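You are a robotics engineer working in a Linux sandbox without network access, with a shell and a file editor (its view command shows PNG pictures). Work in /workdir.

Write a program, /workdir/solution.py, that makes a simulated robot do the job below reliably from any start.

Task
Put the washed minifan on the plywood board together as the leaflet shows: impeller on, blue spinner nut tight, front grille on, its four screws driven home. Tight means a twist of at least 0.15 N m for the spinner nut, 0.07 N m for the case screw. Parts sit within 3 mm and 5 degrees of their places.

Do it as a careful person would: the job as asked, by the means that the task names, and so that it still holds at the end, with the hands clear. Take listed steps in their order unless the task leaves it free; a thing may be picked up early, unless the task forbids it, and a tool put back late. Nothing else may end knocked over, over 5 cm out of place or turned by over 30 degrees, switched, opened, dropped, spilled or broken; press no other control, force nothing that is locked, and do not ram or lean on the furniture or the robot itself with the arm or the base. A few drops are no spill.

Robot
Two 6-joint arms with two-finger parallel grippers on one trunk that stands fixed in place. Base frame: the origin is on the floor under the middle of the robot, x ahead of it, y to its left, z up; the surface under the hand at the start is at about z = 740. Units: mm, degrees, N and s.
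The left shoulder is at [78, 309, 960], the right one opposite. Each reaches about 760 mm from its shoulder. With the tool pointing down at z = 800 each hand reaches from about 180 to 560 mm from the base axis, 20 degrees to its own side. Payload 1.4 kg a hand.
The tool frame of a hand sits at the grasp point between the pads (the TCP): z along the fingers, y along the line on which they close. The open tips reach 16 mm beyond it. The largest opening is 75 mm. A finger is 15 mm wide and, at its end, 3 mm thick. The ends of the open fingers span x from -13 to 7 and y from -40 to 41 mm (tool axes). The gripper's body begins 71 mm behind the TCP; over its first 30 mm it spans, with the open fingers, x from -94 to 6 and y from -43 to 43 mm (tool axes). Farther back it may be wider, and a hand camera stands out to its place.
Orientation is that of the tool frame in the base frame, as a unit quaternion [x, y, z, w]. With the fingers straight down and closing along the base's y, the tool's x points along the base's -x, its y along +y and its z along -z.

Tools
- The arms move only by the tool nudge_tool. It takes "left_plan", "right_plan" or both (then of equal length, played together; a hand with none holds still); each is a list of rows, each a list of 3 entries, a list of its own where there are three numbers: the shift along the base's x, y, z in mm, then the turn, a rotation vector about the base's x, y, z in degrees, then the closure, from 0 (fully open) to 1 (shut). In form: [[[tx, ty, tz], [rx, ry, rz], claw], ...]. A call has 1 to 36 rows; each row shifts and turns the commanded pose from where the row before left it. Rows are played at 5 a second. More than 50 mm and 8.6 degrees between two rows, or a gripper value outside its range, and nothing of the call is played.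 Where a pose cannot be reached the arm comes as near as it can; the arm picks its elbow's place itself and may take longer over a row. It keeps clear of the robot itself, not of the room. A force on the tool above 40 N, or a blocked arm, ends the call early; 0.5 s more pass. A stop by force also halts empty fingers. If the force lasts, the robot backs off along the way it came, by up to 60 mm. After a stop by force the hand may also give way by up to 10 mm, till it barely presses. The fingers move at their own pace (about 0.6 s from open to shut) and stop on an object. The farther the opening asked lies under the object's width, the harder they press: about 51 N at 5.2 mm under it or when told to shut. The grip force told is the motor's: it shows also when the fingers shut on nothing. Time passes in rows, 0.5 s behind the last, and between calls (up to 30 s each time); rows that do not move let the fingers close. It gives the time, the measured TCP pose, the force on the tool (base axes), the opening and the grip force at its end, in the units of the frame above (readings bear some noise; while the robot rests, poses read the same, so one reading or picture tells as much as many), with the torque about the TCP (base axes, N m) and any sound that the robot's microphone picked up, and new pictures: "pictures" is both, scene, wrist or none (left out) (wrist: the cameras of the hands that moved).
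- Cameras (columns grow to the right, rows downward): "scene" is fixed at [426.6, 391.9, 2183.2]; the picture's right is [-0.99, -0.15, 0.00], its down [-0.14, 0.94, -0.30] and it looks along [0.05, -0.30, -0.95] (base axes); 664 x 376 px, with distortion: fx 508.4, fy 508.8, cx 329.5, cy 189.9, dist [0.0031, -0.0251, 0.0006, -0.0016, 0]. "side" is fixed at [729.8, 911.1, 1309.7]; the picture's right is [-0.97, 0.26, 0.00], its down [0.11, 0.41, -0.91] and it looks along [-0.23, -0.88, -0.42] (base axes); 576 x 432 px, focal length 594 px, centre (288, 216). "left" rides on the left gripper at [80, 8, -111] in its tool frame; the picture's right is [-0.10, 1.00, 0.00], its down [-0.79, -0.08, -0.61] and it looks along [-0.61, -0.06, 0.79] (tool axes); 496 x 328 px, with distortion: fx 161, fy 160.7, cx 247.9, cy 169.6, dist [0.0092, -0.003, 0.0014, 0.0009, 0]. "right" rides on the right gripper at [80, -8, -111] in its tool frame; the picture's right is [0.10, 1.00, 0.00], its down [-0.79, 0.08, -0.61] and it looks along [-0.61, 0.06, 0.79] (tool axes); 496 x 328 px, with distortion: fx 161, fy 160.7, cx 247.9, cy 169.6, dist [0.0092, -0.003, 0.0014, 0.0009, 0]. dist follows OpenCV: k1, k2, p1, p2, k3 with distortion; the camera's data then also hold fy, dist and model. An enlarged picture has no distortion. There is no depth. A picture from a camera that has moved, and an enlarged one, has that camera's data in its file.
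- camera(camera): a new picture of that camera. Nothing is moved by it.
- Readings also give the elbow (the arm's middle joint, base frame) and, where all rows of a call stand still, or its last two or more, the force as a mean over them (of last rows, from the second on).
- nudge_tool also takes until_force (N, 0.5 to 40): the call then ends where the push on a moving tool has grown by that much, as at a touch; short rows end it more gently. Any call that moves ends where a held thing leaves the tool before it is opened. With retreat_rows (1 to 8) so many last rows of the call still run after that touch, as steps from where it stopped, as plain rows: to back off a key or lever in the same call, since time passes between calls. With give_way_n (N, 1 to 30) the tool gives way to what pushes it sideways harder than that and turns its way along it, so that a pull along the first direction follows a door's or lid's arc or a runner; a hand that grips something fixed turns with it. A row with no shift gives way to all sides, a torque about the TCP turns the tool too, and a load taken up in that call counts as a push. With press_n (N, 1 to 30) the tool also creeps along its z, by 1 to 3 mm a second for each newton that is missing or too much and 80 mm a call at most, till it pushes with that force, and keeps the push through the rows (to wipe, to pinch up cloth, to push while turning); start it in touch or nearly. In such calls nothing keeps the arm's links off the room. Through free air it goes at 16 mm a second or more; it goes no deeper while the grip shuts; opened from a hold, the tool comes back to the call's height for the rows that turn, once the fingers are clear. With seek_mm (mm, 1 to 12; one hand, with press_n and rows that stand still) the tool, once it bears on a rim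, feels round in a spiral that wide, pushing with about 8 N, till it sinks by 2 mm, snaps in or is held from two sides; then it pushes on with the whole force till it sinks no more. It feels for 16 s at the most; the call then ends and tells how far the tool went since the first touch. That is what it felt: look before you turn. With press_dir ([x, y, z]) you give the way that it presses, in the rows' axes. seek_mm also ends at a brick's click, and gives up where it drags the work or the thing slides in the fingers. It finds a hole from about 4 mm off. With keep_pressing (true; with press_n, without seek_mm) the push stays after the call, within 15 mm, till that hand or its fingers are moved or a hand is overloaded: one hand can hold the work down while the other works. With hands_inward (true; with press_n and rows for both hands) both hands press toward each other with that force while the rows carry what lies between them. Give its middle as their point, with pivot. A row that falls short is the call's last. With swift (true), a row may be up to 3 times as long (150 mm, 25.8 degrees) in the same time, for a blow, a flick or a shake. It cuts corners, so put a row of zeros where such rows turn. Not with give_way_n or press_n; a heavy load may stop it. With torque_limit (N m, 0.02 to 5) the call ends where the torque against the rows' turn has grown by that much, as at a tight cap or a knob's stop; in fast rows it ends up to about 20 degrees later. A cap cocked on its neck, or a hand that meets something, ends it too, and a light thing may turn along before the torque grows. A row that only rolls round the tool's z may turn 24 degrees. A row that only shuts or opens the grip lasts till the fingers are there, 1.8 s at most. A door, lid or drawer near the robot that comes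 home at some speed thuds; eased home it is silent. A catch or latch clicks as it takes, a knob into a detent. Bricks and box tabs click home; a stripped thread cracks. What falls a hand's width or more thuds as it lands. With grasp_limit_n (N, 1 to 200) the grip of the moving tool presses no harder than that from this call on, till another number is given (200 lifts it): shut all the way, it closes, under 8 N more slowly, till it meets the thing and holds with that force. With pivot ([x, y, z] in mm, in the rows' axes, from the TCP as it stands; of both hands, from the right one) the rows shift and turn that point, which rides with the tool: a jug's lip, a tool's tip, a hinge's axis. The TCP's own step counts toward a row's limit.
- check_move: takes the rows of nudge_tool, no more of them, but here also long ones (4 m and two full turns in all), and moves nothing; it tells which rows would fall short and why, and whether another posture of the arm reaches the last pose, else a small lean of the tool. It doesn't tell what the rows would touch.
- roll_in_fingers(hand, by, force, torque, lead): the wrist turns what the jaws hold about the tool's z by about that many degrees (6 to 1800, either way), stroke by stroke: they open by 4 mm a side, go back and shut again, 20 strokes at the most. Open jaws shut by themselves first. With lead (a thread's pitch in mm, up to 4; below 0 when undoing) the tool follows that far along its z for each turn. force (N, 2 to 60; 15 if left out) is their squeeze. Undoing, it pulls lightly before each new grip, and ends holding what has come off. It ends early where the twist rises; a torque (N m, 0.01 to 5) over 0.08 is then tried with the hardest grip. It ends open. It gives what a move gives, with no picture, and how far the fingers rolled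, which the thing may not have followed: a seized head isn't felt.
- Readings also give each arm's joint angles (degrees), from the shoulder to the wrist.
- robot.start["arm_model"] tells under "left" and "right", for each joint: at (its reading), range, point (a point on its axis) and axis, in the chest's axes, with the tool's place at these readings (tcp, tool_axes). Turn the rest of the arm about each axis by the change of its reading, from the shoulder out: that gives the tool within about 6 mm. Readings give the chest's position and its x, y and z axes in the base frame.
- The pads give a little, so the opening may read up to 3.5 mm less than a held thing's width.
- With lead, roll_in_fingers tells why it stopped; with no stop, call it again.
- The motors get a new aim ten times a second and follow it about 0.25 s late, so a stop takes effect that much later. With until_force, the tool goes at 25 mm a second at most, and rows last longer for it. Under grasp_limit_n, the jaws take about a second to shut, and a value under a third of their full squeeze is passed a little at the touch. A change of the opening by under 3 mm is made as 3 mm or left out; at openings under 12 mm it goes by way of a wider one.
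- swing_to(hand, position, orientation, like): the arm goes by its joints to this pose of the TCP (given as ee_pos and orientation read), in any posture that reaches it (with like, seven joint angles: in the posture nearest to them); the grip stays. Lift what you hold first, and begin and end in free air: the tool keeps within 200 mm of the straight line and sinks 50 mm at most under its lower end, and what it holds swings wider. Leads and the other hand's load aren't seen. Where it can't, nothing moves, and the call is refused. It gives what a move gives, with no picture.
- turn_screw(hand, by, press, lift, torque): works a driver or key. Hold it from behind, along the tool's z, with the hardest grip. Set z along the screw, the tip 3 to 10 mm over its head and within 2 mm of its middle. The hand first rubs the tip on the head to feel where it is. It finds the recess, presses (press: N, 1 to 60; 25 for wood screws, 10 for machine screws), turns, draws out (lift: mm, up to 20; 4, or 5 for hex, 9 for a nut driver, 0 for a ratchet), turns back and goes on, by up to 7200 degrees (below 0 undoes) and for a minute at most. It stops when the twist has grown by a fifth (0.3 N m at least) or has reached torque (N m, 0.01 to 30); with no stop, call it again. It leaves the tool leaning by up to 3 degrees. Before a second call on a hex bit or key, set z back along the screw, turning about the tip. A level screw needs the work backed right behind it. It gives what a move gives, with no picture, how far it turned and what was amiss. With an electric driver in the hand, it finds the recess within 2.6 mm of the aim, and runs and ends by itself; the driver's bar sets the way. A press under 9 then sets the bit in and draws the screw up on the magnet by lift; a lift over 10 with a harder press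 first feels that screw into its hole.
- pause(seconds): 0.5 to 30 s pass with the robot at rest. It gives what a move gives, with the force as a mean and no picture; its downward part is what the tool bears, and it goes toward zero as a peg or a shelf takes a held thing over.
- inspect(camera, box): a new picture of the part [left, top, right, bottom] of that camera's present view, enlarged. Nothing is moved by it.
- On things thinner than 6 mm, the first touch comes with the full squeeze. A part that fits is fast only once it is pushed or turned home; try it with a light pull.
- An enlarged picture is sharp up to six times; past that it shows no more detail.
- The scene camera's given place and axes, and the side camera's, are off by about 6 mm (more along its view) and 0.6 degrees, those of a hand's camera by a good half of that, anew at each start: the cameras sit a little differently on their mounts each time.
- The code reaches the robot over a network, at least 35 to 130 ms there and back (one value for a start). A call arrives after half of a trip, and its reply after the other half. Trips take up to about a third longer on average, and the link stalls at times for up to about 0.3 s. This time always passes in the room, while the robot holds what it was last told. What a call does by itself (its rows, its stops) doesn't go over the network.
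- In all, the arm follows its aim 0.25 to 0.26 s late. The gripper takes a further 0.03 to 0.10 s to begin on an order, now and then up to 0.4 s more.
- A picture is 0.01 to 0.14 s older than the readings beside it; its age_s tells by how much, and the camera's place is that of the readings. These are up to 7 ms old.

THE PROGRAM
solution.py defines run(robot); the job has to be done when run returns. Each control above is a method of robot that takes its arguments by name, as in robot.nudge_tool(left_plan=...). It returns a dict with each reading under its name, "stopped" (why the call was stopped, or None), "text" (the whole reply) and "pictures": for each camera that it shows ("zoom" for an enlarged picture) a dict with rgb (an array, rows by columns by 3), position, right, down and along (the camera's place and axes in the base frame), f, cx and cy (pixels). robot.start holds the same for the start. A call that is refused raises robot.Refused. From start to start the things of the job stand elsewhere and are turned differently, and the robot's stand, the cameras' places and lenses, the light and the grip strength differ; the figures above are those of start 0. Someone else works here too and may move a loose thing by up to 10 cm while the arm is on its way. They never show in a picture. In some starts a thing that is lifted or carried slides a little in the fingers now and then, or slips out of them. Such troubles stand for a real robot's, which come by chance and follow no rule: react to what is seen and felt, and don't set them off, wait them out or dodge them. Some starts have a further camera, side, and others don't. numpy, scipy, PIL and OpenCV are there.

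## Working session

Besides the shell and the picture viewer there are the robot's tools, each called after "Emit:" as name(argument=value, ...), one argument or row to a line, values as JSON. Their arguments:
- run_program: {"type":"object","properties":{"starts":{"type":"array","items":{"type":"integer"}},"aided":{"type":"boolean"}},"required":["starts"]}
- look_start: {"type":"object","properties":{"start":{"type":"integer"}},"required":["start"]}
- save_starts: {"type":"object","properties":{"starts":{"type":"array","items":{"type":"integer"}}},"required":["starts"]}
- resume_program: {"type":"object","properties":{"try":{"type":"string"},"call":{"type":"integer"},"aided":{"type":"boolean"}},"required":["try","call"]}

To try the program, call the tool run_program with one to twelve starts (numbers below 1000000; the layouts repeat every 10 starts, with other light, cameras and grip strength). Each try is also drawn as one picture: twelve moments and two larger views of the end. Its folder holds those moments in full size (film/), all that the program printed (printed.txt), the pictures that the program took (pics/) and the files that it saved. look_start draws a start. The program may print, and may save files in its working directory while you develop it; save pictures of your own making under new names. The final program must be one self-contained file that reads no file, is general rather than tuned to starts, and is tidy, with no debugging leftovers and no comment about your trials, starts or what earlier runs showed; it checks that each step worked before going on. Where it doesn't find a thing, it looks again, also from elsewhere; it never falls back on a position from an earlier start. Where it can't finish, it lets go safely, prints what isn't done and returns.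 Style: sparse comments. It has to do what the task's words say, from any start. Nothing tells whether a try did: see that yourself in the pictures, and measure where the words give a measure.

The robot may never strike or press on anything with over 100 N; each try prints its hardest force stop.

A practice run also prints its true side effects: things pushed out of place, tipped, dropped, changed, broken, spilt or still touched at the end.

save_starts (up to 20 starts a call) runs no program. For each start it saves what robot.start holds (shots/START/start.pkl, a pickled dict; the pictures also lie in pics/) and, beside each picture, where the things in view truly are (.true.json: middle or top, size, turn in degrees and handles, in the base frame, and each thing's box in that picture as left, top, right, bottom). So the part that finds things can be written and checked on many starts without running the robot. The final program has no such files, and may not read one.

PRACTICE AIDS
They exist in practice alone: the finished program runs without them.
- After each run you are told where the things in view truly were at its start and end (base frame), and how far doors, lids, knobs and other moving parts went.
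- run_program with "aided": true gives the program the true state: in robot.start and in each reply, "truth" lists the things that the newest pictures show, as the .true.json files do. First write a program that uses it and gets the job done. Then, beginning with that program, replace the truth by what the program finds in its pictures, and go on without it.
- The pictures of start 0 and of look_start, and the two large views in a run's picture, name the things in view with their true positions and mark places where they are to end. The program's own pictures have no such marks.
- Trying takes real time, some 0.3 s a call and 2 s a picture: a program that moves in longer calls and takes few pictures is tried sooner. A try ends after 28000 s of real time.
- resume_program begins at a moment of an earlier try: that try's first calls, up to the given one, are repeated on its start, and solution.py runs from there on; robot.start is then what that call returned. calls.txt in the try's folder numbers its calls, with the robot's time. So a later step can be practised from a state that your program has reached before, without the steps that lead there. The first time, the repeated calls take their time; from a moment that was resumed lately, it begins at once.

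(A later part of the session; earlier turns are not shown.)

```bash
cd /workdir && wc -l src/*.py && ls dev runs | head -150
```

```text
   88 src/a_geom.py
  256 src/b_vision.py
  146 src/c_parts.py
  260 src/d_arm.py
  169 src/e_board.py
  231 src/f_loose.py
  109 src/g_fan.py
   82 src/h_screws.py
  167 src/i_drive.py
   32 src/j_run.py
 1540 total
dev:
cover.py
crop.py
dm.py
e1.py
e10.py
e11.py
e12.py
e13.py
e14.py
e15.py
e16.py
e17.py
e18.py
e19.py
e2.py
e20.py
e21.py
e22.py
e23.py
e24.py
e3.py
e30.py
e31.py
e4.py
e5.py
e6.py
e7.py
e8.py
e9.py
hooks.py
kin.py
lg.py
lib0.py
meas.py
mk.sh
mock.py
mont.py
names.py
prep.py
pv.py
rs.sh
t1.py
t10.py
t11.py
t12.py
t13.py
t14.py
t15.py
t16.py
t17.py
t18.py
t19.py
t2.py
t20.py
t21.py
t22.py
t23.py
t24.py
t3.py
t30.py
t31.py
t32.py
t33.py
t34.py
t35.py
t36.py
t37.py
t38.py
t4.py
t40.py
t41.py
t42.py
t5.py
t6.py
t7.py
t8.py
t9.py
vz.py
w.py
watch.py

runs:
002_start4
002_start7
003_start0
004_start0
005_start0
006_start2
007_start0
007_start13
007_start4
007_start7
008_start0
008_start13
008_start2
008_start3
008_start4
008_start7
009_start0
009_start2
009_start3
009_start4
010_start7
011_start13
011_start2
012_start2
013_start2
014_start0
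014_start2
014_start4
014_start9
015_start2
015_start4
016_start2
016_start4
017_start0
017_start2
017_start3
017_start4
018_start2
019_start2
020_start0
020_start2
020_start3
020_start4
020_start7
020_start9
021_start2
022_start2
023_start2
024_start2
025_start0
025_start1
025_start2
025_start3
025_start4
025_start5
025_start6
025_start7
025_start8
025_start9
026_start1
027_start1
028_start1
029_start1
030_start1
031_start1
032_start0
032_start10
```

```bash
cd /workdir && cat src/a_geom.py src/b_vision.py src/c_parts.py
```

```text
import cv2
import numpy as np
from scipy.spatial.transform import Rotation

# Units: mm, degrees, N. A pose is a 4 x 4 matrix.
X, Y, Z = np.eye(3)


def norm(v):
    return float(np.linalg.norm(v))


def unit(v):
    return np.asarray(v, float) / np.linalg.norm(v, axis=-1, keepdims=True)


def rot(v):
    return cv2.Rodrigues(np.radians(np.asarray(v, float)))[0]


def rotvec(R):
    return np.degrees(Rotation.from_matrix(R[:3, :3]).as_rotvec())


def pose(p=(0, 0, 0), R=np.eye(3)):
    T = np.eye(4)
    T[:3, :3], T[:3, 3] = R, p
    return T


def shift(x=0, y=0, z=0):
    return pose((x, y, z))


def spin(angle):
    return pose(R=rot(Z * angle))


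def inv(T):
    return np.linalg.inv(T)


def at(T, points):
    return np.asarray(points, float) @ T[:3, :3].T + T[:3, 3]


def stepped(T, x):
    return T @ pose(x[:3], rot(x[3:]))


def offset(A, B):
    """The shift and turn, in the axes of A, that lead from A to B."""
    D = inv(A) @ B
    return np.r_[D[:3, 3], rotvec(D)]


def heading(v):
    return float(np.degrees(np.arctan2(v[1], v[0])))


def between(a, b):
    return float(np.degrees(np.arccos(np.clip(unit(a) @ unit(b), -1, 1))))


def wrap(angle, period=360):
    return (angle + period / 2) % period - period / 2


def slopes(function, n, step=0.01):
    """The Jacobian of a function of n numbers, at zero."""
    zero = function(np.zeros(n))
    return np.stack([(function(step * e) - zero) / step for e in np.eye(n)], -1)


def spread(*deviations):
    """A pose's covariance from deviations along and about its axes: two numbers, or six."""
    return np.diag(np.repeat(deviations, 6 // len(deviations)) ** 2.0)


def carried(doubt, T):
    """The covariance of G @ T, given that of G."""
    slope = slopes(lambda x: offset(T, stepped(np.eye(4), x) @ T), 6)
    return slope @ doubt @ slope.T


def leaning(yaw, lean):
    """Tool axes with level jaws, the fingers leaning from straight down toward yaw."""
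    return rot(Z * yaw) @ rot(-Y * lean) @ np.diag([-1.0, 1, -1])


# ---------------------------------------------------------------- pictures

TONES = {
    "light": lambda r, g, b: r + g + b + 40,
    "dark": lambda r, g, b: -(r + g + b + 40),
    "yellow": lambda r, g, b: np.maximum(np.minimum(r, g) - b, 0) + 15,
    "blue": lambda r, g, b: np.maximum(b - r + 20, 0) + 25,
    "orange": lambda r, g, b: np.maximum(r - 1.2 * g, 0) + 15,
    "white": lambda r, g, b: 100 * (b + 10) / (r + 10),
}


class Shot:
    """An undistorted picture with its camera's pose."""

    def __init__(self, picture, camera=None):
        self.rgb = np.asarray(picture["rgb"], np.float32)
        self.f, self.centre = picture["f"], np.array([picture["cx"], picture["cy"]])
        if camera is None:
            axes = np.column_stack([picture[k] for k in ("right", "down", "along")])
            camera = pose(picture["position"], Rotation.from_matrix(axes).as_matrix())
        self.camera = camera
        self.free = np.ones(self.rgb.shape[:2], np.uint8)
        self.cache = {}

    def local(self, points):
        return (points - self.camera[:3, 3]) @ self.camera[:3, :3]

    def pixel(self, points):
        q = self.local(points)
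        return self.centre + self.f * q[..., :2] / np.maximum(q[..., 2:], 1)

    def ray(self, pixel):
        d = (np.asarray(pixel, float) - self.centre) / self.f
        return np.concatenate([d, np.ones_like(d[..., :1])], -1) @ self.camera[:3, :3].T

    def on_plane(self, pixel, frame, z):
        """Where the pixel's ray meets the height z of frame, in that frame."""
        eye, d = at(inv(frame), self.camera[:3, 3]), self.ray(pixel) @ frame[:3, :3]
        return eye + d * (z - eye[2]) / d[..., 2:]

    def hide(self, points):
        hull = cv2.convexHull(np.clip(self.pixel(points), -3000, 3000).astype(np.int32))
        cv2.fillConvexPoly(self.free, hull, 0)

    def sees(self, pixel):
        u, v = np.round(pixel[..., 0]).astype(int), np.round(pixel[..., 1]).astype(int)
        h, w = self.free.shape
        return (u > 2) & (u < w - 3) & (v > 2) & (v < h - 3) & (self.free[v.clip(0, h - 1), u.clip(0, w - 1)] > 0)

    def tone(self, name, blur=0.7):
        """A grey picture in which one kind of surface stands out."""
        if (name, blur) not in self.cache:
            self.cache[name, blur] = cv2.GaussianBlur(TONES[name](*np.moveaxis(self.rgb, 2, 0)), (0, 0), blur)
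        return self.cache[name, blur]


class Ground:
    """A shot redrawn from straight above, at one height of a frame, 2 mm to a cell."""

    def __init__(self, shot, frame, z, half_x, half_y):
        x, y = np.meshgrid(np.arange(-half_x, half_x, 2.0), np.arange(-half_y, half_y, 2.0))
        self.points = np.dstack([x, y, np.full_like(x, z)])
        pixel = shot.pixel(at(frame, self.points))
        self.seen = shot.sees(pixel)
        self.r, self.g, self.b = np.moveaxis(sample(shot.rgb, pixel), 2, 0) + 1

    def yellow(self):
        return self.seen & (self.b < 0.45 * self.g) & (self.g > 0.72 * self.r) & (self.g > 50)

    def pale(self):
        """Less coloured than the wood round it."""
        return self.seen & (self.b / self.r > 1.22 * np.percentile((self.b / self.r)[self.seen], 45))

    def white(self):
        return self.pale() & (self.b < 1.25 * self.r) & (self.b > 0.8 * np.median(self.b[self.seen]))

    def black(self):
        return self.pale() & (self.r < 0.6 * np.median(self.r[self.seen]))

    def blue(self):
        return self.seen & (self.b > 1.6 * self.r) & (self.b > 1.1 * self.g)

    def blobs(self, mask, area, bridge):
        """The middle and the heading of each patch of about this area, the likeliest first."""
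        mask = cv2.morphologyEx(mask.astype(np.uint8), cv2.MORPH_OPEN, np.ones((2, 2), np.uint8))
        mask = cv2.morphologyEx(mask, cv2.MORPH_CLOSE, np.ones((bridge // 2 | 1,) * 2, np.uint8))
        _, labels, stats, _ = cv2.connectedComponentsWithStats(mask)
        misfit = abs(np.log(4 * stats[:, 4] / area))
        for k in (k for k in np.argsort(misfit) if k and misfit[k] < 0.9):
            points = self.points[labels == k]
            yield points.mean(0), heading(np.linalg.eigh(np.cov(points[:, :2].T))[1][:, 1])

    def peaks(self, mask, radius, count):
        """The places round which the mask is densest, each with the share of the disc that it fills."""
        disc = cv2.getStructuringElement(cv2.MORPH_ELLIPSE, (int(radius) | 1,) * 2).astype(np.float32)
        share = cv2.filter2D(mask.astype(np.float32), -1, disc / disc.sum(), borderType=cv2.BORDER_CONSTANT)
        for _ in range(count):
            best = np.unravel_index(share.argmax(), share.shape)
            yield self.points[best], float(share[best])
            share[np.linalg.norm(self.points - self.points[best], axis=2) < 1.4 * radius] = 0


def sample(image, pixel):
    pixel = np.asarray(pixel, np.float32)
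    flat = pixel.reshape(-1, pixel.shape[-2], 2)
    out = cv2.remap(image, flat[..., 0], flat[..., 1], cv2.INTER_LINEAR, borderMode=cv2.BORDER_REPLICATE)
    return out.reshape(pixel.shape[:-1] + image.shape[2:])


class Outline:
    """Points on a thing's edges. At each, its tone falls toward the direction out."""

    def __init__(self, eye):
        self.eye, self.parts = eye, []

    def add(self, points, along, out, tone, signed=True, weight=1.0, keep=None):
        shown = slice(None) if keep is None else keep(points)
        points, along, out = (np.broadcast_to(a, points.shape)[shown] for a in (points, along, out))
        n = len(points)
        self.parts.append((points, along, out, np.full(n, tone, "U8"), np.full(n, signed), np.full(n, weight)))

    def ring(self, centre, radius, n, tone, side=0, hole=False, slope=0.0, **how):
        """side: 1 for the half that faces the eye, -1 for the other half."""
        a = (np.arange(n) + 0.5) * 2 * np.pi / n
        out = np.c_[np.cos(a), np.sin(a), 0 * a]
        points = np.asarray(centre, float) + radius * out
        shown = side * np.einsum("ij,ij->i", self.eye - points, out + slope * Z) >= 0
        self.add(points[shown], np.cross(Z, out[shown]), out[shown] * (-1 if hole else 1), tone, **how)

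    def line(self, a, b, n, out, tone, **how):
        self.add(np.linspace(a, b, n), unit(np.subtract(b, a)), np.asarray(out, float), tone, **how)

    def flanks(self, centre, radius, z0, z1, n, tone, upper=None, **how):
        """The two side lines of an upright cylinder, or of a cone with another upper radius."""
        centre = np.array([centre[0], centre[1], 0.0])
        toward = (self.eye - centre) * (1, 1, 0)
        if norm(toward) > 1.2 * radius:
            for sign in (1, -1):
                out = rot(Z * sign * np.degrees(np.arccos(radius / norm(toward)))) @ unit(toward)
                self.line(centre + radius * out + z0 * Z, centre + (upper or radius) * out + z1 * Z, n, out, tone, **how)

    def band(self, z, radius, n, tone, out, **how):
        """The line between two colours round an upright cylinder, as far as it faces the eye."""
        a = np.radians(heading(self.eye) + np.linspace(-55, 55, n // 2))
        radial = np.c_[np.cos(a), np.sin(a), 0 * a]
        self.add(radius * radial + z * Z, np.cross(Z, radial), out, tone, **how)


def in_sight(eye, points, centre, radius, z0, z1, inner=0.0):
    """Whether the lines from the eye to the points pass clear of an upright cylinder or tube."""
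    heights = np.linspace(z0, z1, 6)[:, None]
    t = (heights - points[:, 2]) / (eye[2] - points[:, 2])
    r = np.linalg.norm(points[:, :2] + t[..., None] * (eye - points)[:, :2] - centre[:2], axis=2)
    return ~((t > 1e-4) & (r < radius) & (r >= inner)).any(0)


class Edges:
    """An outline as one shot shows it with the thing at a given pose."""

    def __init__(self, shot, model, T, margin=0):
        outline = Outline(at(inv(T), shot.camera[:3, 3]))
        model(outline)
        points, along, out, tone, signed, weight = (np.concatenate(a) for a in zip(*outline.parts))
        pixel = shot.pixel(at(T, points))
        tangent = shot.pixel(at(T, points + 0.1 * along)) - pixel + 1e-9
        normal = unit(tangent[:, ::-1] * (1, -1))
        normal *= np.sign(((shot.pixel(at(T, points + 0.1 * out)) - pixel) * normal).sum(1) + 1e-12)[:, None]
        size = np.array(shot.free.shape[::-1])
        shown = (abs(pixel - size / 2) < size / 2 + margin).all(1) if margin else shot.sees(pixel)
        self.points, self.pixel, self.normal = points[shown], pixel[shown], normal[shown]
        self.tone, self.signed, self.weight = tone[shown], signed[shown], weight[shown]

    def fall(self, shot, pixel, span, blur):
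        """How much the tone falls across each edge at pixel[edge, candidate]: as it is, and as a share of it."""
        inside, outside = np.ones((2,) + pixel.shape[:2], np.float32)
        for name in set(self.tone):
            k = self.tone == name
            image, step = shot.tone(name, blur), self.normal[k, None] * span
            inside[k], outside[k] = sample(image, pixel[k] - step), sample(image, pixel[k] + step)
        fall = np.where(self.signed[:, None], inside - outside, abs(inside - outside)) * shot.sees(pixel)
        return fall, 2 * fall / abs(inside + outside)

    def nearest(self, shot, reach):
        """The offset of the best edge along each normal, whether there is one, and its contrast."""
        s = np.arange(-reach - 1, reach + 1.01, 0.5)
        g, contrast = self.fall(shot, self.pixel[:, None] + self.normal[:, None] * s[:, None], 1.0, 0.7)
        peak = (g[:, 1:-1] >= g[:, :-2]) & (g[:, 1:-1] > g[:, 2:]) & (contrast[:, 1:-1] > 0.03)
        merit = peak * np.tanh(contrast[:, 1:-1] / 0.25) * np.exp(-(s[1:-1] / reach) ** 2)
        k, i = merit.argmax(1) + 1, np.arange(len(g))
        a, b, c = g[i, k - 1], g[i, k], g[i, k + 1]
        return s[k] + 0.25 * (a - c) / np.minimum(a - 2 * b + c, -1e-6), merit.max(1) > 0, contrast[i, k]


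class Fit:
    """The pose of an outline in a shot, from a guess and its covariance. score is the share of edges found."""

    def __init__(self, shot, model, guess, doubt, tries=4):
        self.shot, self.model, self.guess, self.doubt = shot, model, guess, doubt
        self.pose, self.score, self.merit, self.count = guess, 0.0, -np.inf, 0
        self.information = np.zeros((6, 6))
        for start in self.starts(tries):
            self.refine(start)

    def starts(self, tries):
        """Draws poses from the covariance and slides each over the picture."""
        shot, found = self.shot, []
        first = Edges(shot, self.model, self.guess, 40)
        if len(first.points) < 8:
            return []
        middle = first.points.mean(0)
        slope = slopes(lambda x: shot.pixel(at(stepped(self.guess, x), middle)), 6)
        scatter = slope @ self.doubt @ slope.T + 0.5 * np.eye(2)
        gain = self.doubt @ slope.T @ np.linalg.inv(scatter)
        reach = 3 * np.sqrt(scatter.diagonal().max())
        blur = float(np.clip(np.ceil(reach / 20), 1, 3))
        line = np.arange(-min(reach // blur, 45), min(reach // blur, 45) + 1) * blur
        grid = np.stack(np.meshgrid(line, line), -1).reshape(-1, 2)
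        far = (grid @ np.linalg.inv(scatter) * grid).sum(1)
        grid, far = grid[far < 10], far[far < 10]
        draws = np.random.default_rng(0).multivariate_normal(np.zeros(6), self.doubt, tries)
        draws[0] = 0
        for x in draws - draws @ slope.T @ gain.T:
            edges = Edges(shot, self.model, stepped(self.guess, x), 40)
            if len(edges.points) < 8:
                continue
            contrast = edges.fall(shot, edges.pixel[:, None] + grid, blur, blur)[1]
            merit = edges.weight @ np.tanh(contrast / 0.25) * np.exp(-far / 40)
            for _ in range(2):
                best = merit.argmax()
                found.append((merit[best], stepped(self.guess, x + gain @ grid[best])))
                merit[np.linalg.norm(grid - grid[best], axis=1) < 3 * blur] = -1e9
        return [self.guess] + [T for _, T in sorted(found, key=lambda item: -item[0])[:2 + tries // 3]]

    def refine(self, T):
        shot, prior = self.shot, np.linalg.inv(self.doubt)
        for reach in (7, 6, 4.5, 3.5, 2.5, 2, 1.5):
            edges = Edges(shot, self.model, T)
            if len(edges.points) < 8:
                return
            away, found, contrast = edges.nearest(shot, reach)
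            slope = slopes(lambda x: (shot.pixel(at(stepped(T, x), edges.points)) * edges.normal).sum(1), 6)
            x, noise = np.zeros(6), max(reach / 4, 0.5)
            before, link = offset(self.guess, T), slopes(lambda x: offset(self.guess, stepped(T, x)), 6)
            for _ in range(4):
                w = found * edges.weight / (1 + ((away - slope @ x) / noise) ** 2) / noise ** 2 / 3
                information = slope.T @ (w[:, None] * slope)
                x = np.linalg.solve(information + link.T @ prior @ link, slope.T @ (w * away) - link.T @ prior @ before)
            T = stepped(T, x)
        close = found * np.exp(-((away - slope @ x) / 1.2) ** 2) * edges.weight
        merit = close @ np.tanh(abs(contrast) / 0.15) - 0.5 * before @ prior @ before
        if merit > self.merit:
            self.pose, self.merit, self.information = T, merit, information
            self.score, self.count = close.sum() / edges.weight.sum(), len(close)


# ---------------------------------------------------------------- the parts
# Each part's frame has z up and its origin on the axis.

HOLES = 76.1 * np.array([[-1, 1, 0], [1, 1, 0], [1, -1, 0], [-1, -1, 0]])
HOLDERS = np.array([[174, -126, -70], [220, -126, -70], [174, -76, -70], [220, -76, -70.0]])
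TABLE, BOARD, RIM_HEIGHT = 740.0, 14.0, 87.0
BOARD_SIZE = np.array([740, 330])
SCREW, STANDING = 18.5, 11.6


def posts(o):
    """The board's posts and the bosses in them, in the cage's frame."""
    clear = lambda p: in_sight(o.eye, p, 0 * Z, 100, -60, 12)
    for hole in HOLES:
        o.flanks(hole, 16, -30, -80, 8, "dark", keep=clear)
        o.ring(hole - 85 * Z, 16, 16, "dark", side=1, keep=clear, weight=0.5)


def cage(o):
    """Origin at the height of the rim's top."""
    off_bosses = lambda p: np.linalg.norm(p[:, None, :2] - HOLES[:, :2], axis=2).min(1) > 18
    outside = lambda p: (np.hypot(p[:, 0], p[:, 1]) > 99) & in_sight(o.eye, p, 0 * Z, 93, -60, 0)
    o.ring((0, 0, 0), 80, 90, "yellow", side=1, hole=True)
    o.ring((0, 0, 0), 80, 90, "light", side=-1, hole=True)
    o.ring((0, 0, 0), 92, 100, "yellow", side=-1, keep=off_bosses)
    o.ring((0, 0, 0), 92, 100, "light", side=1, keep=off_bosses)
    o.ring((0, 0, -8), 91, 60, "yellow", side=1, keep=off_bosses, weight=0.5)
    o.ring((0, 0, -8), 80, 50, "yellow", side=-1, hole=True, weight=0.5)
    for hole in HOLES:
        o.ring(hole - 0.6 * Z, 2.2, 8, "light", hole=True)
        o.ring(hole - 1.5 * Z, 12, 20, "yellow", side=-1, keep=outside)
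        o.ring(hole - 1.5 * Z, 12, 20, "light", side=1, keep=outside, weight=0.5)
        o.flanks(hole, 12, -4, -14, 3, "yellow", keep=outside)
    posts(o)


def holders(o):
    """The pegs in which the screws stand, in the cage's frame."""
    for top in HOLDERS:
        o.flanks(top, 9, top[2] - 2, top[2] - 14, 6, "dark")
        o.ring(top - 17 * Z, 9, 20, "dark", side=1)
        o.ring(top, 9, 20, "dark", side=-1, keep=lambda p: in_sight(o.eye, p, top, 5.5, top[2] + 5, top[2] + 12))


def grille(o):
    """Origin where the cage has its own once the grille is on."""
    clear = lambda p: in_sight(o.eye, p, 0 * Z, 98, 3, 14) & (np.hypot(p[:, 0], p[:, 1]) > 101)
    past_knob = lambda p: in_sight(o.eye, p, 0 * Z, 23, 16, 33)
    o.ring((0, 0, 15), 79.8, 90, "yellow", hole=True, keep=past_knob)
    o.ring((0, 0, 15), 94, 90, "yellow", keep=past_knob, signed=False, weight=0.5)
    o.ring((0, 0, 10), 99, 90, "yellow", side=1, slope=1, keep=past_knob, signed=False, weight=0.5)
    o.ring((0, 0, 32.3), 17, 24, "yellow", hole=True)
    o.ring((0, 0, 32.3), 4.7, 10, "blue")
    for hole in HOLES:
        o.ring(hole + 4 * Z, 2.9, 10, "light", hole=True, side=-1, keep=clear)
        o.ring(hole + 3 * Z, 26, 36, "yellow", side=1, slope=1, keep=clear, signed=False)


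def impeller(o):
    """Origin under the hub."""
    o.ring((0, 0, 30), 4.3, 24, "light", hole=True, weight=2)
    o.ring((0, 0, 28.5), 16.2, 40, "light", side=1, signed=False)
    o.ring((0, 0, 28.5), 16.2, 40, "light", side=-1, signed=False, weight=0.5)
    o.flanks(0 * Z, 16.2, 17, 27, 8, "light", signed=False, weight=0.5)


def nut(o):
    """Origin under the nut."""
    o.ring((0, 0, 19), 12, 36, "blue", side=-1, slope=-2)
    o.ring((0, 0, 19), 12, 36, "light", side=1, signed=False, weight=0.3)
    o.flanks(0 * Z, 13.8, 3, 13, 10, "blue")
    o.ring((0, 0, 2.2), 13.8, 36, "blue", side=1)


def head(o):
    """Origin in the middle of the top of a screw's head."""
    o.ring((0, 0, 0), 2.85, 24, "light", hole=True)
    o.ring((0, 0, 0), 3.65, 24, "light", side=1)
    o.ring((0, 0, -1), 4.4, 24, "white", side=-1, weight=0.5)


def head_on_ear(o):
    head(o)
    o.ring((0, 0, -1), 4.45, 32, "white")


def screw(o):
    o.flanks(0 * Z, 2.5, -7, 2 - SCREW, 12, "white")
    if unit(o.eye)[2] > 0.35:
        head(o)
        o.ring((0, 0, 1.3 - SCREW), 2.45, 16, "white", side=1)
    else:
        o.flanks(0 * Z, 4.45, -1.2, -4, 5, "white")
        o.band(0, 3.6, 14, "white", Z)
        o.band(-SCREW, 1.8, 10, "white", -Z)


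def screw_in_holder(o):
    head(o)
    o.flanks(0 * Z, 2.5, -7.5, -10.5, 4, "white")
    o.flanks(0 * Z, 9, -14, -26, 10, "dark")
    o.ring((0, 0, -STANDING - 17), 9, 24, "dark", side=1)
    o.ring((0, 0, -STANDING), 9, 24, "dark", side=-1, keep=lambda p: in_sight(o.eye, p, 0 * Z, 5.5, -6, 1))


def driver_tip(o):
    """Origin in the tip, z toward the handle."""
    off_handle = lambda p: in_sight(o.eye, p, 0 * Z, 14, 103, 190)
    o.flanks(0 * Z, 2.9, 4, 13, 8, "dark", upper=3)
    o.band(14, 3, 8, "dark", Z)
    o.flanks(0 * Z, 3, 16, 98, 20, "light", signed=False, weight=0.5, keep=off_handle)
    o.flanks(0 * Z, 13.2, 106, 123, 8, "orange")
    o.band(126.2, 13, 24, "orange", Z)


def screwdriver(o):
    driver_tip(o)
    o.flanks(0 * Z, 13.8, 129, 148, 8, "dark", upper=16.6)
    o.flanks(0 * Z, 16.9, 152, 186, 8, "dark")
    o.flanks(0 * Z, 16.6, 191, 196, 4, "orange", upper=15.6)
    o.band(189.5, 16, 24, "orange", -Z)


# A finger's edges as the hand's camera sees them: x, distance from the pad's plane, z (tool axes).
FINGER_BACK = np.array([[6, 3.15, 13], [6, 6, -3], [6, 7.4, -11], [6, 11.7, -22], [6, 18.75, -38]])
FINGER_FACE = np.array([[-4.6, -0.1, 15], [-18.2, 0.2, 2], [-26.7, 0.7, -8], [-38, 1.5, -20], [-53.8, 3, -34]])


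def open_fingers(o):
    for sign in (1, -1):
        place = lambda p: (np.asarray(p) + (0, 37.5, 0)) * (1, sign, 1)
        for edge, out in ((FINGER_BACK, sign * Y), (FINGER_FACE, -sign * Y)):
            for a, b in zip(edge, edge[1:]):
                o.line(place(a + 0.1 * (b - a)), place(b + 0.1 * (a - b)), 8, out, "dark")
        o.line(place((3, -0.1, 15)), place((-3.7, -0.1, 15)), 6, -sign * Y, "dark")
        o.line(place((6, 1.1, 15.5)), place((6, 1.9, 15.5)), 4, Z, "dark")


def gripper_hulls(gap):
    """Convex pieces that cover the gripper, in tool axes."""
    tip = [[8, -1, 17], [8, 4, 17], [-6, -1, 17], [8, 9, -11], [8, -1, -11], [-31, -0.5, -11]]
    root = [[8, 9, -11], [8, -1, -11], [-31, -0.5, -11], [8, 30, -58], [8, 30, -72], [8, -1, -72], [-80, 2, -58]]
    body = [[x, y, z] for x in (-96, 14) for y in (-62, 62) for z in (-64, -110)]
    return [(np.array(piece) + (0, gap / 2, 0)) * (1, sign, 1) for piece in (tip, root) for sign in (1, -1)] + [np.array(body)]
```

```bash
cd /workdir && cat src/d_arm.py src/e_board.py
```

```text
# ---------------------------------------------------------------- the arms
# Joints: turn, shoulder, elbow, wrist pitch, wrist side, roll.

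SHOULDER, UPPER_ARM, FOREARM, WRIST, ELBOW_KINK = 20.0, 264.0, 252.2, 74.0, 13.76
WRIST_TO_TCP = np.array([44, 0, 166.3])
LOWEST = np.array([-148, -88, 2, -88, -88, -118])
HIGHEST = np.array([148, 118, 175, 88, 88, 118])
STIFFNESS = np.array([300, 450, 270, 12.5, 12, 12]) * 1000 / np.degrees(1) ** 2
MID_REACH = np.array([0, 25, 110, 45, 0, 0])
OPEN, FINGER_CORNER = 75.0, np.array([6, 0, 15.5])
HAND_HULL = np.array([[x, y, z] for x, z, half in ((101, -119, 22), (88, -105, 22), (40, -120, 12), (6, -70, 50), (-105, -58, 50))
                      for y in (-half, 0, half)])


class Failed(Exception):
    pass


def forward(base, q):
    turn = rot(Z * q[0])
    upper, fore, wrist = (turn @ rot(Y * a) for a in (q[1], q[1] + q[2] - ELBOW_KINK, q[1] + q[2] + q[3]))
    R = wrist @ rot(-X * q[4]) @ rot(Z * q[5])
    links = SHOULDER * turn[:, 0] + UPPER_ARM * upper[:, 2] + FOREARM * fore[:, 2] + WRIST * wrist[:, 2]
    return pose(base + links + R @ WRIST_TO_TCP, R)


def inverse(base, T):
    w = at(T, -WRIST_TO_TCP) - base
    turn = heading(w)
    w, R = w @ rot(Z * turn), rot(-Z * turn) @ T[:3, :3]
    pitch = heading((R[2, 2], R[0, 2])) % 360
    side = np.degrees(np.arcsin(R[1, 2]))
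    r, _, h = w - WRIST * rot(Y * pitch)[:, 2] - SHOULDER * X
    bend = np.arccos(np.clip((r * r + h * h - UPPER_ARM ** 2 - FOREARM ** 2) / (2 * UPPER_ARM * FOREARM), -1, 1))
    shoulder = heading((h, r)) - heading((UPPER_ARM + FOREARM * np.cos(bend), FOREARM * np.sin(bend)))
    elbow = np.degrees(bend) + ELBOW_KINK
    roll = heading(rot(X * side) @ rot(-Y * pitch) @ R[:, 0])
    return np.array([turn, shoulder, elbow, pitch - shoulder - elbow, side, roll])


def joint_errors(q, bias):
    """How far the joints are from their readings q.

    bias holds six fixed offsets, which turn the tool but hardly shift it in mid reach, and the shift
    that is left there. Near full stretch the joints cannot make up for the offsets' whole shift.
    """
    q = np.r_[q[:2], max(q[2], ELBOW_KINK + 2), q[3:]]
    way = bias[6:] + (forward(0, MID_REACH) - forward(0, MID_REACH + bias[:6]))[:3, 3]
    made_up = 1000 * (inverse(0, pose(way / 1000) @ forward(0, q)) - q)
    return bias[:6] + made_up * 8 / max(abs(made_up).max(), 8)


class Hand:
    """An arm with its gripper and camera.

    The joints' readings are off by some degrees. Each sight of the fan refines these errors and the
    board's pose (the cage's frame, x toward the screwdriver), and all poses here are corrected by them.
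    """

    def __init__(self, robot, side):
        self.robot, self.side = robot, side
        start = robot.start
        self.base = np.add(start["chest position"], start["arm_model"][side]["point"][0] * (X + Y))
        self.bias, self.board, self.claw = np.zeros(9), shift(z=TABLE + BOARD + RIM_HEIGHT), 0.0
        self.doubt = np.diag(np.array([1, 1, 1, 4, 3, 4, 4, 4, 7, 300, 300, 1, 0.2, 0.2, 90]) ** 2)
        self.fan, self.load, self.homes = cage, None, {}
        self.take(start)
        self.aim = self.reading
        self.wide = Shot(start["pictures"][side])
        self.mount = inv(self.reading) @ self.wide.camera

    def take(self, reply):
        self.reply = reply
        R = Rotation.from_quat(reply[self.side + "_orientation"]).as_matrix()
        self.reading = pose(reply[self.side + "_ee_pos"], R)
        self.joints = inverse(self.base, self.reading)
        self.gap = reply[self.side + "_finger_gap"]
        self.force, self.moment = np.array(reply[self.side + "_ft_force"]), np.array(reply[self.side + "_moment"])
        self.twist = self.moment[2]

    @property
    def pose(self):
        return self.true_pose(self.joints, self.bias)

    def true_pose(self, q, bias):
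        return forward(self.base, q + joint_errors(q, bias))

    def angles(self, T):
        """What the joints read when the hand truly has this pose."""
        q = true = inverse(self.base, T)
        for _ in range(5):
            q = true - joint_errors(q, self.bias)
        return q

    def room(self, T, bend=8):
        """The degrees that the nearest joint has left at this pose, if the elbow is to keep this bend."""
        q = self.angles(T)
        stretch = min(q[2], inverse(self.base, T)[2]) - ELBOW_KINK - bend
        return min((q - LOWEST).min(), (HIGHEST - q).min(), stretch)

    def pushing(self, T, point, force):
        """The pose to aim at so that the soft joints, held at T, push with this force at a point of the hand."""
        q = self.angles(T)
        lever = slopes(lambda x: at(forward(self.base, q + x), point), 6)
        return self.true_pose(q + force @ lever / STIFFNESS, self.bias)

    def catch_up(self, share):
        """Takes a share of the joints' present lag into account in all later moves."""
        self.aim = stepped(self.aim, share * offset(self.aim, self.reading))

    def toward(self, point):
        return heading(np.asarray(point) - self.base)

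    def rows(self, goals, pace):
        rows, last = [], self.aim
        for goal in goals:
            aim = forward(self.base, self.angles(goal))
            way, turn = aim[:3, 3] - last[:3, 3], rotvec(aim @ inv(last))
            n = int(max(np.ceil(norm(way) / pace[0]), np.ceil(norm(turn) / pace[1]), 1))
            rows, last = rows + n * [[(way / n).tolist(), (turn / n).tolist(), self.claw]], aim
        return rows, last

    def move(self, *goals, gap=None, pace=(30, 8), rest=0, **how):
        """Goes through the poses in straight lines. Returns why it was stopped, or None."""
        self.claw = self.claw if gap is None else 1 - gap / OPEN
        rows, self.aim = self.rows(goals, pace)
        rows += rest * [[[0, 0, 0], [0, 0, 0], self.claw]]
        for first in range(0, len(rows), 36):
            self.take(self.robot.nudge_tool(**{self.side + "_plan": rows[first:first + 36]}, **how))
            stopped = self.reply["stopped"] or ("out of reach" if "out of reach" in self.reply["text"] else None)
            if stopped:
                self.aim = self.reading
                return stopped
        return None

    def settle(self, goal, point=0 * Z, within=0.6):
        """Brings a point of the hand to its place in free air, although the joints lag."""
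        for _ in range(5):
            miss = (at(self.pose, point) - at(goal, point)) * (1, 1, 0.5)
            if max(norm(miss), norm(offset(self.pose, goal)[3:])) < within or self.force[2] > 8:
                break
            self.aim = self.reading
            self.move(goal, pace=(10, 4))

    def can(self, *goals):
        """Whether the arm can go through the poses without meeting its limits or the trunk."""
        if min(map(self.room, goals)) < 2:
            return False
        route = self.route(goals[0], 80)[:-1]
        rows, _ = self.rows(route[::len(route) // 15 + 1] + list(goals), (500, 120))
        return "fall short" not in self.robot.check_move(**{self.side + "_plan": rows[:36]})["text"]

    def clear(self, T):
        """Whether the gripper's body and the camera stay off the board and the fan at this pose."""
        p = at(inv(self.board) @ T, HAND_HULL)
        over_fan = (np.hypot(p[:, 0], p[:, 1]) < 112) | (np.linalg.norm(abs(p[:, :2]) - HOLES[1, :2], axis=1) < 34)
        return (p[:, 2] > np.where(over_fan, 24, 10 - RIM_HEIGHT)).all()

    def shot(self, point=None, radius=0.0):
        """A picture of a ball round the point, or of the whole view, with the gripper masked."""
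        self.wide.camera = self.pose @ self.mount
        size = np.array(self.wide.free.shape[::-1])
        middle, half = size / 2, size / 2
        if point is not None:
            depth = max(self.wide.local(point)[2], 30)
            half = size * np.clip(self.wide.f * radius * norm(self.wide.local(point)) / depth ** 2 / size[1], 1 / 12, 0.5)
            middle = np.clip(self.wide.pixel(point), half, size - half)
        box = [int(round(a)) for a in np.r_[middle - half, middle + half]]
        shot = Shot(self.robot.inspect(camera=self.side, box=box)["pictures"]["zoom"], self.wide.camera)
        for hull in gripper_hulls(self.gap):
            shot.hide(at(self.pose, hull))
        return shot

    def viewpoint(self, point, distance, lean=0, aside=0, askance=0):
        """A pose in reach, near this lean, from which the camera sees the point clear of the fingers."""
        for more in sorted(range(-40, 61, 5), key=abs):
            R = leaning(self.toward(point) + aside, lean + more)
            T = pose(point - distance * R @ rot(-Y * 16)[:, 2], rot(Z * askance) @ R) @ pose(-self.mount[:3, 3])
            if self.room(T, 22) > 2 and self.clear(T) and self.can(T):
                return T
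        return None

    def raised(self, T, height):
        """T at least this high over the rim and with its load over all things, drawn in as far as the reach asks."""
        p = at(inv(self.board) @ T, np.vstack([HAND_HULL, self.load.hull]) if self.load else HAND_HULL)
        under = np.interp(np.hypot(p[:, 0], p[:, 1]), (140, 210), (42, -42)) - p[:, 2]
        T = shift(z=max(self.board[2, 3] + height - T[2, 3], under.max(), 0)) @ T
        for _ in range(15):
            if inverse(self.base, T)[2] < ELBOW_KINK + 15:
                T = pose(10 * unit((self.base - T[:3, 3]) * (X + Y))) @ T
        return self.true_pose(np.clip(self.angles(T), LOWEST + 2, HIGHEST - 2), self.bias)

    def route(self, goal, height):
        a, b = (inverse(self.base, self.raised(T, height)) for T in (self.pose, goal))
        steps = np.linspace(a, b, int(abs(b - a).max() / (4 if self.load else 15)) + 2)
        return [self.raised(forward(self.base, q), height) for q in steps] + [goal]

    def travel(self, goal, height=80, gap=None):
        """Up, across and down to the goal, through free air. Ends early if the load falls."""
        for more in (0, 60, 120):
            self.aim = self.reading
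            stopped = self.move(*self.route(goal, height + more), gap=gap, rest=1)
            if not stopped or "left the tool" in stopped:
                return stopped or self.settle(goal, within=5)
            self.move(shift(40, 0, 20) @ self.pose)
        raise Failed(f"the {self.side} arm was stopped on its way: {stopped}")

    def release(self, opening):
        """Takes the strain off the joints, opens the fingers and draws them off upward."""
        self.load = None
        self.move(shift(z=-1) @ self.pose)
        self.move(gap=opening, rest=1)
        self.move(shift(z=15) @ self.pose, shift(z=45) @ self.pose, pace=(8, 4))

    def park(self, height=170):
        yaw = np.sign(self.base[1]) * 30
        self.travel(self.raised(pose((self.base + 300 * rot(Z * yaw)[:, 0]) * (X + Y), leaning(yaw, 10)), height))

    def seen_with(self, x, T):
        """Where T on the board would show if the offsets and the board's pose were off by x."""
        true = self.true_pose(self.joints, self.bias + x[:9])
        return self.pose @ inv(true) @ stepped(self.board, x[9:]) @ inv(self.board) @ T

    def doubt_of(self, T):
        slope = slopes(lambda x: offset(T, self.seen_with(x, T)), 15)
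        return slope @ self.doubt @ slope.T + spread(1.5, 0.3)

    def learn(self, seen, information):
        """Takes in a sight of the board's frame."""
        noise = np.linalg.inv(information + 1e-4 * np.eye(6)) + spread(0.8, 0.15)
        misfit = lambda x: offset(seen, self.seen_with(x, self.board))
        x = np.zeros(15)
        for _ in range(4):
            slope = slopes(lambda dx: misfit(x + dx), 15)
            gain = self.doubt @ slope.T @ np.linalg.inv(slope @ self.doubt @ slope.T + noise)
            x = gain @ (slope @ x - misfit(x))
        self.bias, self.board = self.bias + x[:9], stepped(self.board, x[9:])
        self.doubt = self.doubt - gain @ slope @ self.doubt + np.diag(6 * [0.03 ** 2] + 3 * [0.2 ** 2] + 6 * [0])
        self.doubt = (self.doubt + self.doubt.T) / 2

    def expect_board(self, board, shifted, turned):
        """Forgets where on the table the board lies, but for this guess."""
        self.board = board
        for k, deviation in ((9, shifted), (10, shifted), (14, turned)):
            self.doubt[k], self.doubt[:, k] = 0, 0
            self.doubt[k, k] = deviation ** 2

    def find_camera(self):
        """Corrects the camera's place on the hand by the open fingers, seen against a light ground."""
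        fit = Fit(self.bare_shot(), open_fingers, self.pose, spread(3, 0.3), 8)
        if fit.score > 0.75:
            self.mount = inv(fit.pose) @ self.pose @ self.mount
        return fit.score > 0.75

    def bare_shot(self):
        shot = self.shot(at(self.pose, (0, 0, 0)), 38)
        shot.free[:] = 1
        return shot


# ---------------------------------------------------------------- the board
# The fan stands at the edge of the arms' reach, so the board is drawn nearer for the work and pushed back after it.

DRIVER_LEAN, DRIVER_REACH, DRIVER_SWING = 70, 157.0, 50
PEG = HOLDERS[0]


def look_from(hand, point, *view):
    view = hand.viewpoint(point, *view)
    if view is not None:
        hand.travel(view, gap=OPEN)
    return view is not None


def sight(hand, tries=6, radius=140):
    """Looks at the fan on the board from where the hand is. Returns its pose as seen, or None."""
    shot = hand.shot(at(hand.board, -25 * Z), radius)
    if hand.load:
        shot.hide(at(hand.pose, hand.load.hull))
    fit = Fit(shot, hand.fan, hand.board, hand.doubt_of(hand.board), tries)
    if fit.score < 0.6 or fit.count < 100:
        return None
    hand.learn(fit.pose, fit.information)
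    return fit.pose


def inspect_fan(hand, *views):
    """Sights the fan from the given distances, leans and sides, and from others where that fails."""
    wanted, seen = max(len(views), 1), None
    for view in (*views, (270, 10, 0), (270, 30, 25), (270, 30, -25), (350, 20, 0)):
        if wanted and look_from(hand, hand.board[:3, 3], *view):
            found = sight(hand, 24, 160)
            if found is None:
                hand.expect_board(hand.board, 40, 10)
            else:
                seen, wanted = found, wanted - 1
    if seen is None:
        raise Failed("the fan is not to be seen")
    return seen


def search_cage(hand, shot):
    level = shift(z=hand.board[2, 3])
    middle = level @ pose(hand.base * (X + Y) + 550 * unit(hand.pose[:3, 2] * (X + Y)))
    ground, best = Ground(shot, middle, -30, 450, 450), None
    for point, share in ground.peaks(ground.yellow(), 90, 4):
        for yaw in (0, 30, 60) if share > 0.2 and (best is None or best.score < 0.72) else ():
            hand.expect_board(middle @ pose(point * (X + Y), rot(Z * yaw)), 25, 10)
            fit = Fit(shot, cage, hand.board, hand.doubt_of(hand.board), 15)
            if fit.count > 150 and (best is None or fit.score > best.score):
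                best = fit
    return best if best and best.score > 0.6 else None


def find_board(hand):
    """Finds the cage, and by the grille beside it which way the board lies."""
    ahead = hand.toward((600, 0, 0))
    for aside, out in ((0, 430), (30, 400), (-30, 400), (0, 300), (60, 350)):
        yaw = ahead + aside
        place = (hand.base + out * rot(Z * yaw)[:, 0]) * (X + Y) + (hand.board[2, 3] + 230) * Z
        hand.travel(pose(place, leaning(yaw, 35)), 200, gap=OPEN)
        shot = hand.shot()
        fit = search_cage(hand, shot)
        if fit is None:
            continue
        ground = Ground(shot, fit.pose, -70, 360, 360)
        ways = [a for a in (0, 90, 180, 270) if abs(wrap(heading(fit.pose[:3, 1]) + a)) < 85]
        shares = [ground.yellow()[np.linalg.norm((ground.points - rot(Z * a) @ (-255 * X))[..., :2], axis=2) < 90].mean()
                  for a in ways]
        if max(shares) > 0.25:
            seen = fit.pose @ spin(ways[np.argmax(shares)])
            hand.expect_board(pose(seen[:3, 3] * (X + Y) + hand.board[2, 3] * Z, rot(Z * heading(seen[:3, 0]))), 60, 10)
            hand.learn(seen, np.linalg.inv(spread(3, 1)))
            return
    raise Failed("the board with the cage was not found")


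def calibrate(hand):
    for point in ((40, -130, -87), (200, -20, -87), (-150, -100, -87)):
        place = at(hand.board, point)
        R = leaning(hand.toward(place), 15)
        hand.travel(hand.raised(pose(place - R @ (hand.mount[:3, 3] + 400 * rot(-Y * 32)[:, 2]), R), 120), gap=OPEN)
        if hand.find_camera():
            return inspect_fan(hand, (270, 30, -30), (270, 30, 30), (380, 45, 0))
    raise Failed(f"the {hand.side} camera does not show the fingers clearly")


def gripping(point, yaw, lean):
    """The pose with the fingers' lowest corners level with the point and their pads over it."""
    R = leaning(yaw, lean)
    return pose(point - min(6 - lean / 8, 4) * rot(Z * yaw)[:, 0] - R @ FINGER_CORNER, R)


def drawn(way):
    """How the board moves, in its own axes, when its peg is drawn this way."""
    turn = np.degrees(np.cross(PEG, way)[2] / (235 ** 2 + PEG[:2] @ PEG[:2]))
    return pose(PEG + way) @ spin(turn) @ pose(-PEG)


def working_room(left, right, way):
    """The degrees that the arms have to spare for the work once the board is drawn this way."""
    heads, knobs = (at(right.board @ drawn(way), points) for points in (HOLES + 30 * Z, [[-250, 0, -20], [0, 0, 60]]))
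    return min(*(right.room(pose(p + DRIVER_REACH * Z, leaning(right.toward(p) + swing, DRIVER_LEAN)), 24)
                 for p in heads for swing in (-DRIVER_SWING, DRIVER_SWING)),
               *(right.room(gripping(p + 30 * Z, right.toward(p), 42)) for p in heads),
               *(left.room(pose(p, leaning(left.toward(p), 42))) for p in knobs))


def grip_peg(hand, run):
    """Takes the board by one of its pegs, so that the arm can move it along the run."""
    middle = at(hand.board, HOLDERS.mean(0))
    find = lambda: Fit(hand.shot(middle, 70), holders, hand.board, hand.doubt_of(hand.board), 12)
    for aside in (0, 30, -30, 0):
        fit = find() if look_from(hand, middle, 230, 10, aside) else None
        if fit is None or fit.score < 0.6:
            continue
        start = at(fit.pose, PEG - 12 * Z)
        grips = (gripping(start, hand.toward(start + run / 2) + a, lean) for a in (0, 30, -30) for lean in (15, 0, 25, 35, 45, -15))
        grip = next((T for T in grips if hand.can(shift(z=40) @ T, T, pose(run + 15 * unit(run)) @ T, pose(run + 50 * Z) @ T)), None)
        if grip is None:
            break
        hand.travel(shift(z=40) @ grip, 0, gap=38)
        fit = find()
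        grip = pose((fit.score > 0.5) * (at(fit.pose, PEG - 12 * Z) - start)) @ grip
        hand.move(shift(z=30) @ grip, grip, pace=(8, 4), rest=1)
        hand.settle(grip, within=1.5)
        hand.move(gap=0, rest=1, grasp_limit_n=200)
        if 13 < hand.gap < 21:
            return
        hand.release(38)
    raise Failed("the board could not be taken by its peg")


def slide_board(hand, way):
    """Slides the board this way, in its own axes, and looks where it has got to."""
    run = hand.board[:3, :3] @ way * (X + Y)
    grip_peg(hand, run)
    before = hand.pose
    if not hand.move(pose(run) @ before, pace=(6, 3), rest=1):
        hand.move(pose(2 * (before[:3, 3] + run) - hand.pose[:3, 3], before[:3, :3]), pace=(4, 3), rest=1)
    moved = (hand.pose[:3, 3] - before[:3, 3]) @ hand.board[:3, :3] * (X + Y)
    hand.release(38)
    hand.expect_board(hand.board @ drawn(moved), 12, 4)
    inspect_fan(hand)


def draw_board(left, right):
    """Finds the board and draws it just as near as the work needs."""
    left.park()
    find_board(right)
    calibrate(right)
    right.homes["board"] = right.board
    ways = sorted((np.array([x, -y, 0.0]) for x in range(0, 181, 10) for y in range(0, 101, 10)), key=norm)[1:]
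    for longest in (220, 40):
        if working_room(left, right, 0 * Z) < -4:
            way = max((way for way in ways if norm(way) < longest), key=lambda way: min(working_room(left, right, way), 3))
            slide_board(right, way + 8 * unit(way))
    left.expect_board(right.board, 15, 3)


def return_board(hand):
    for _ in range(4):
        way = (at(inv(hand.board) @ hand.homes.get("board", hand.board), PEG) - PEG) * (X + Y)
        if norm(way) < 12:
            return
        slide_board(hand, way)
    raise Failed("the board does not go back to its place")
```

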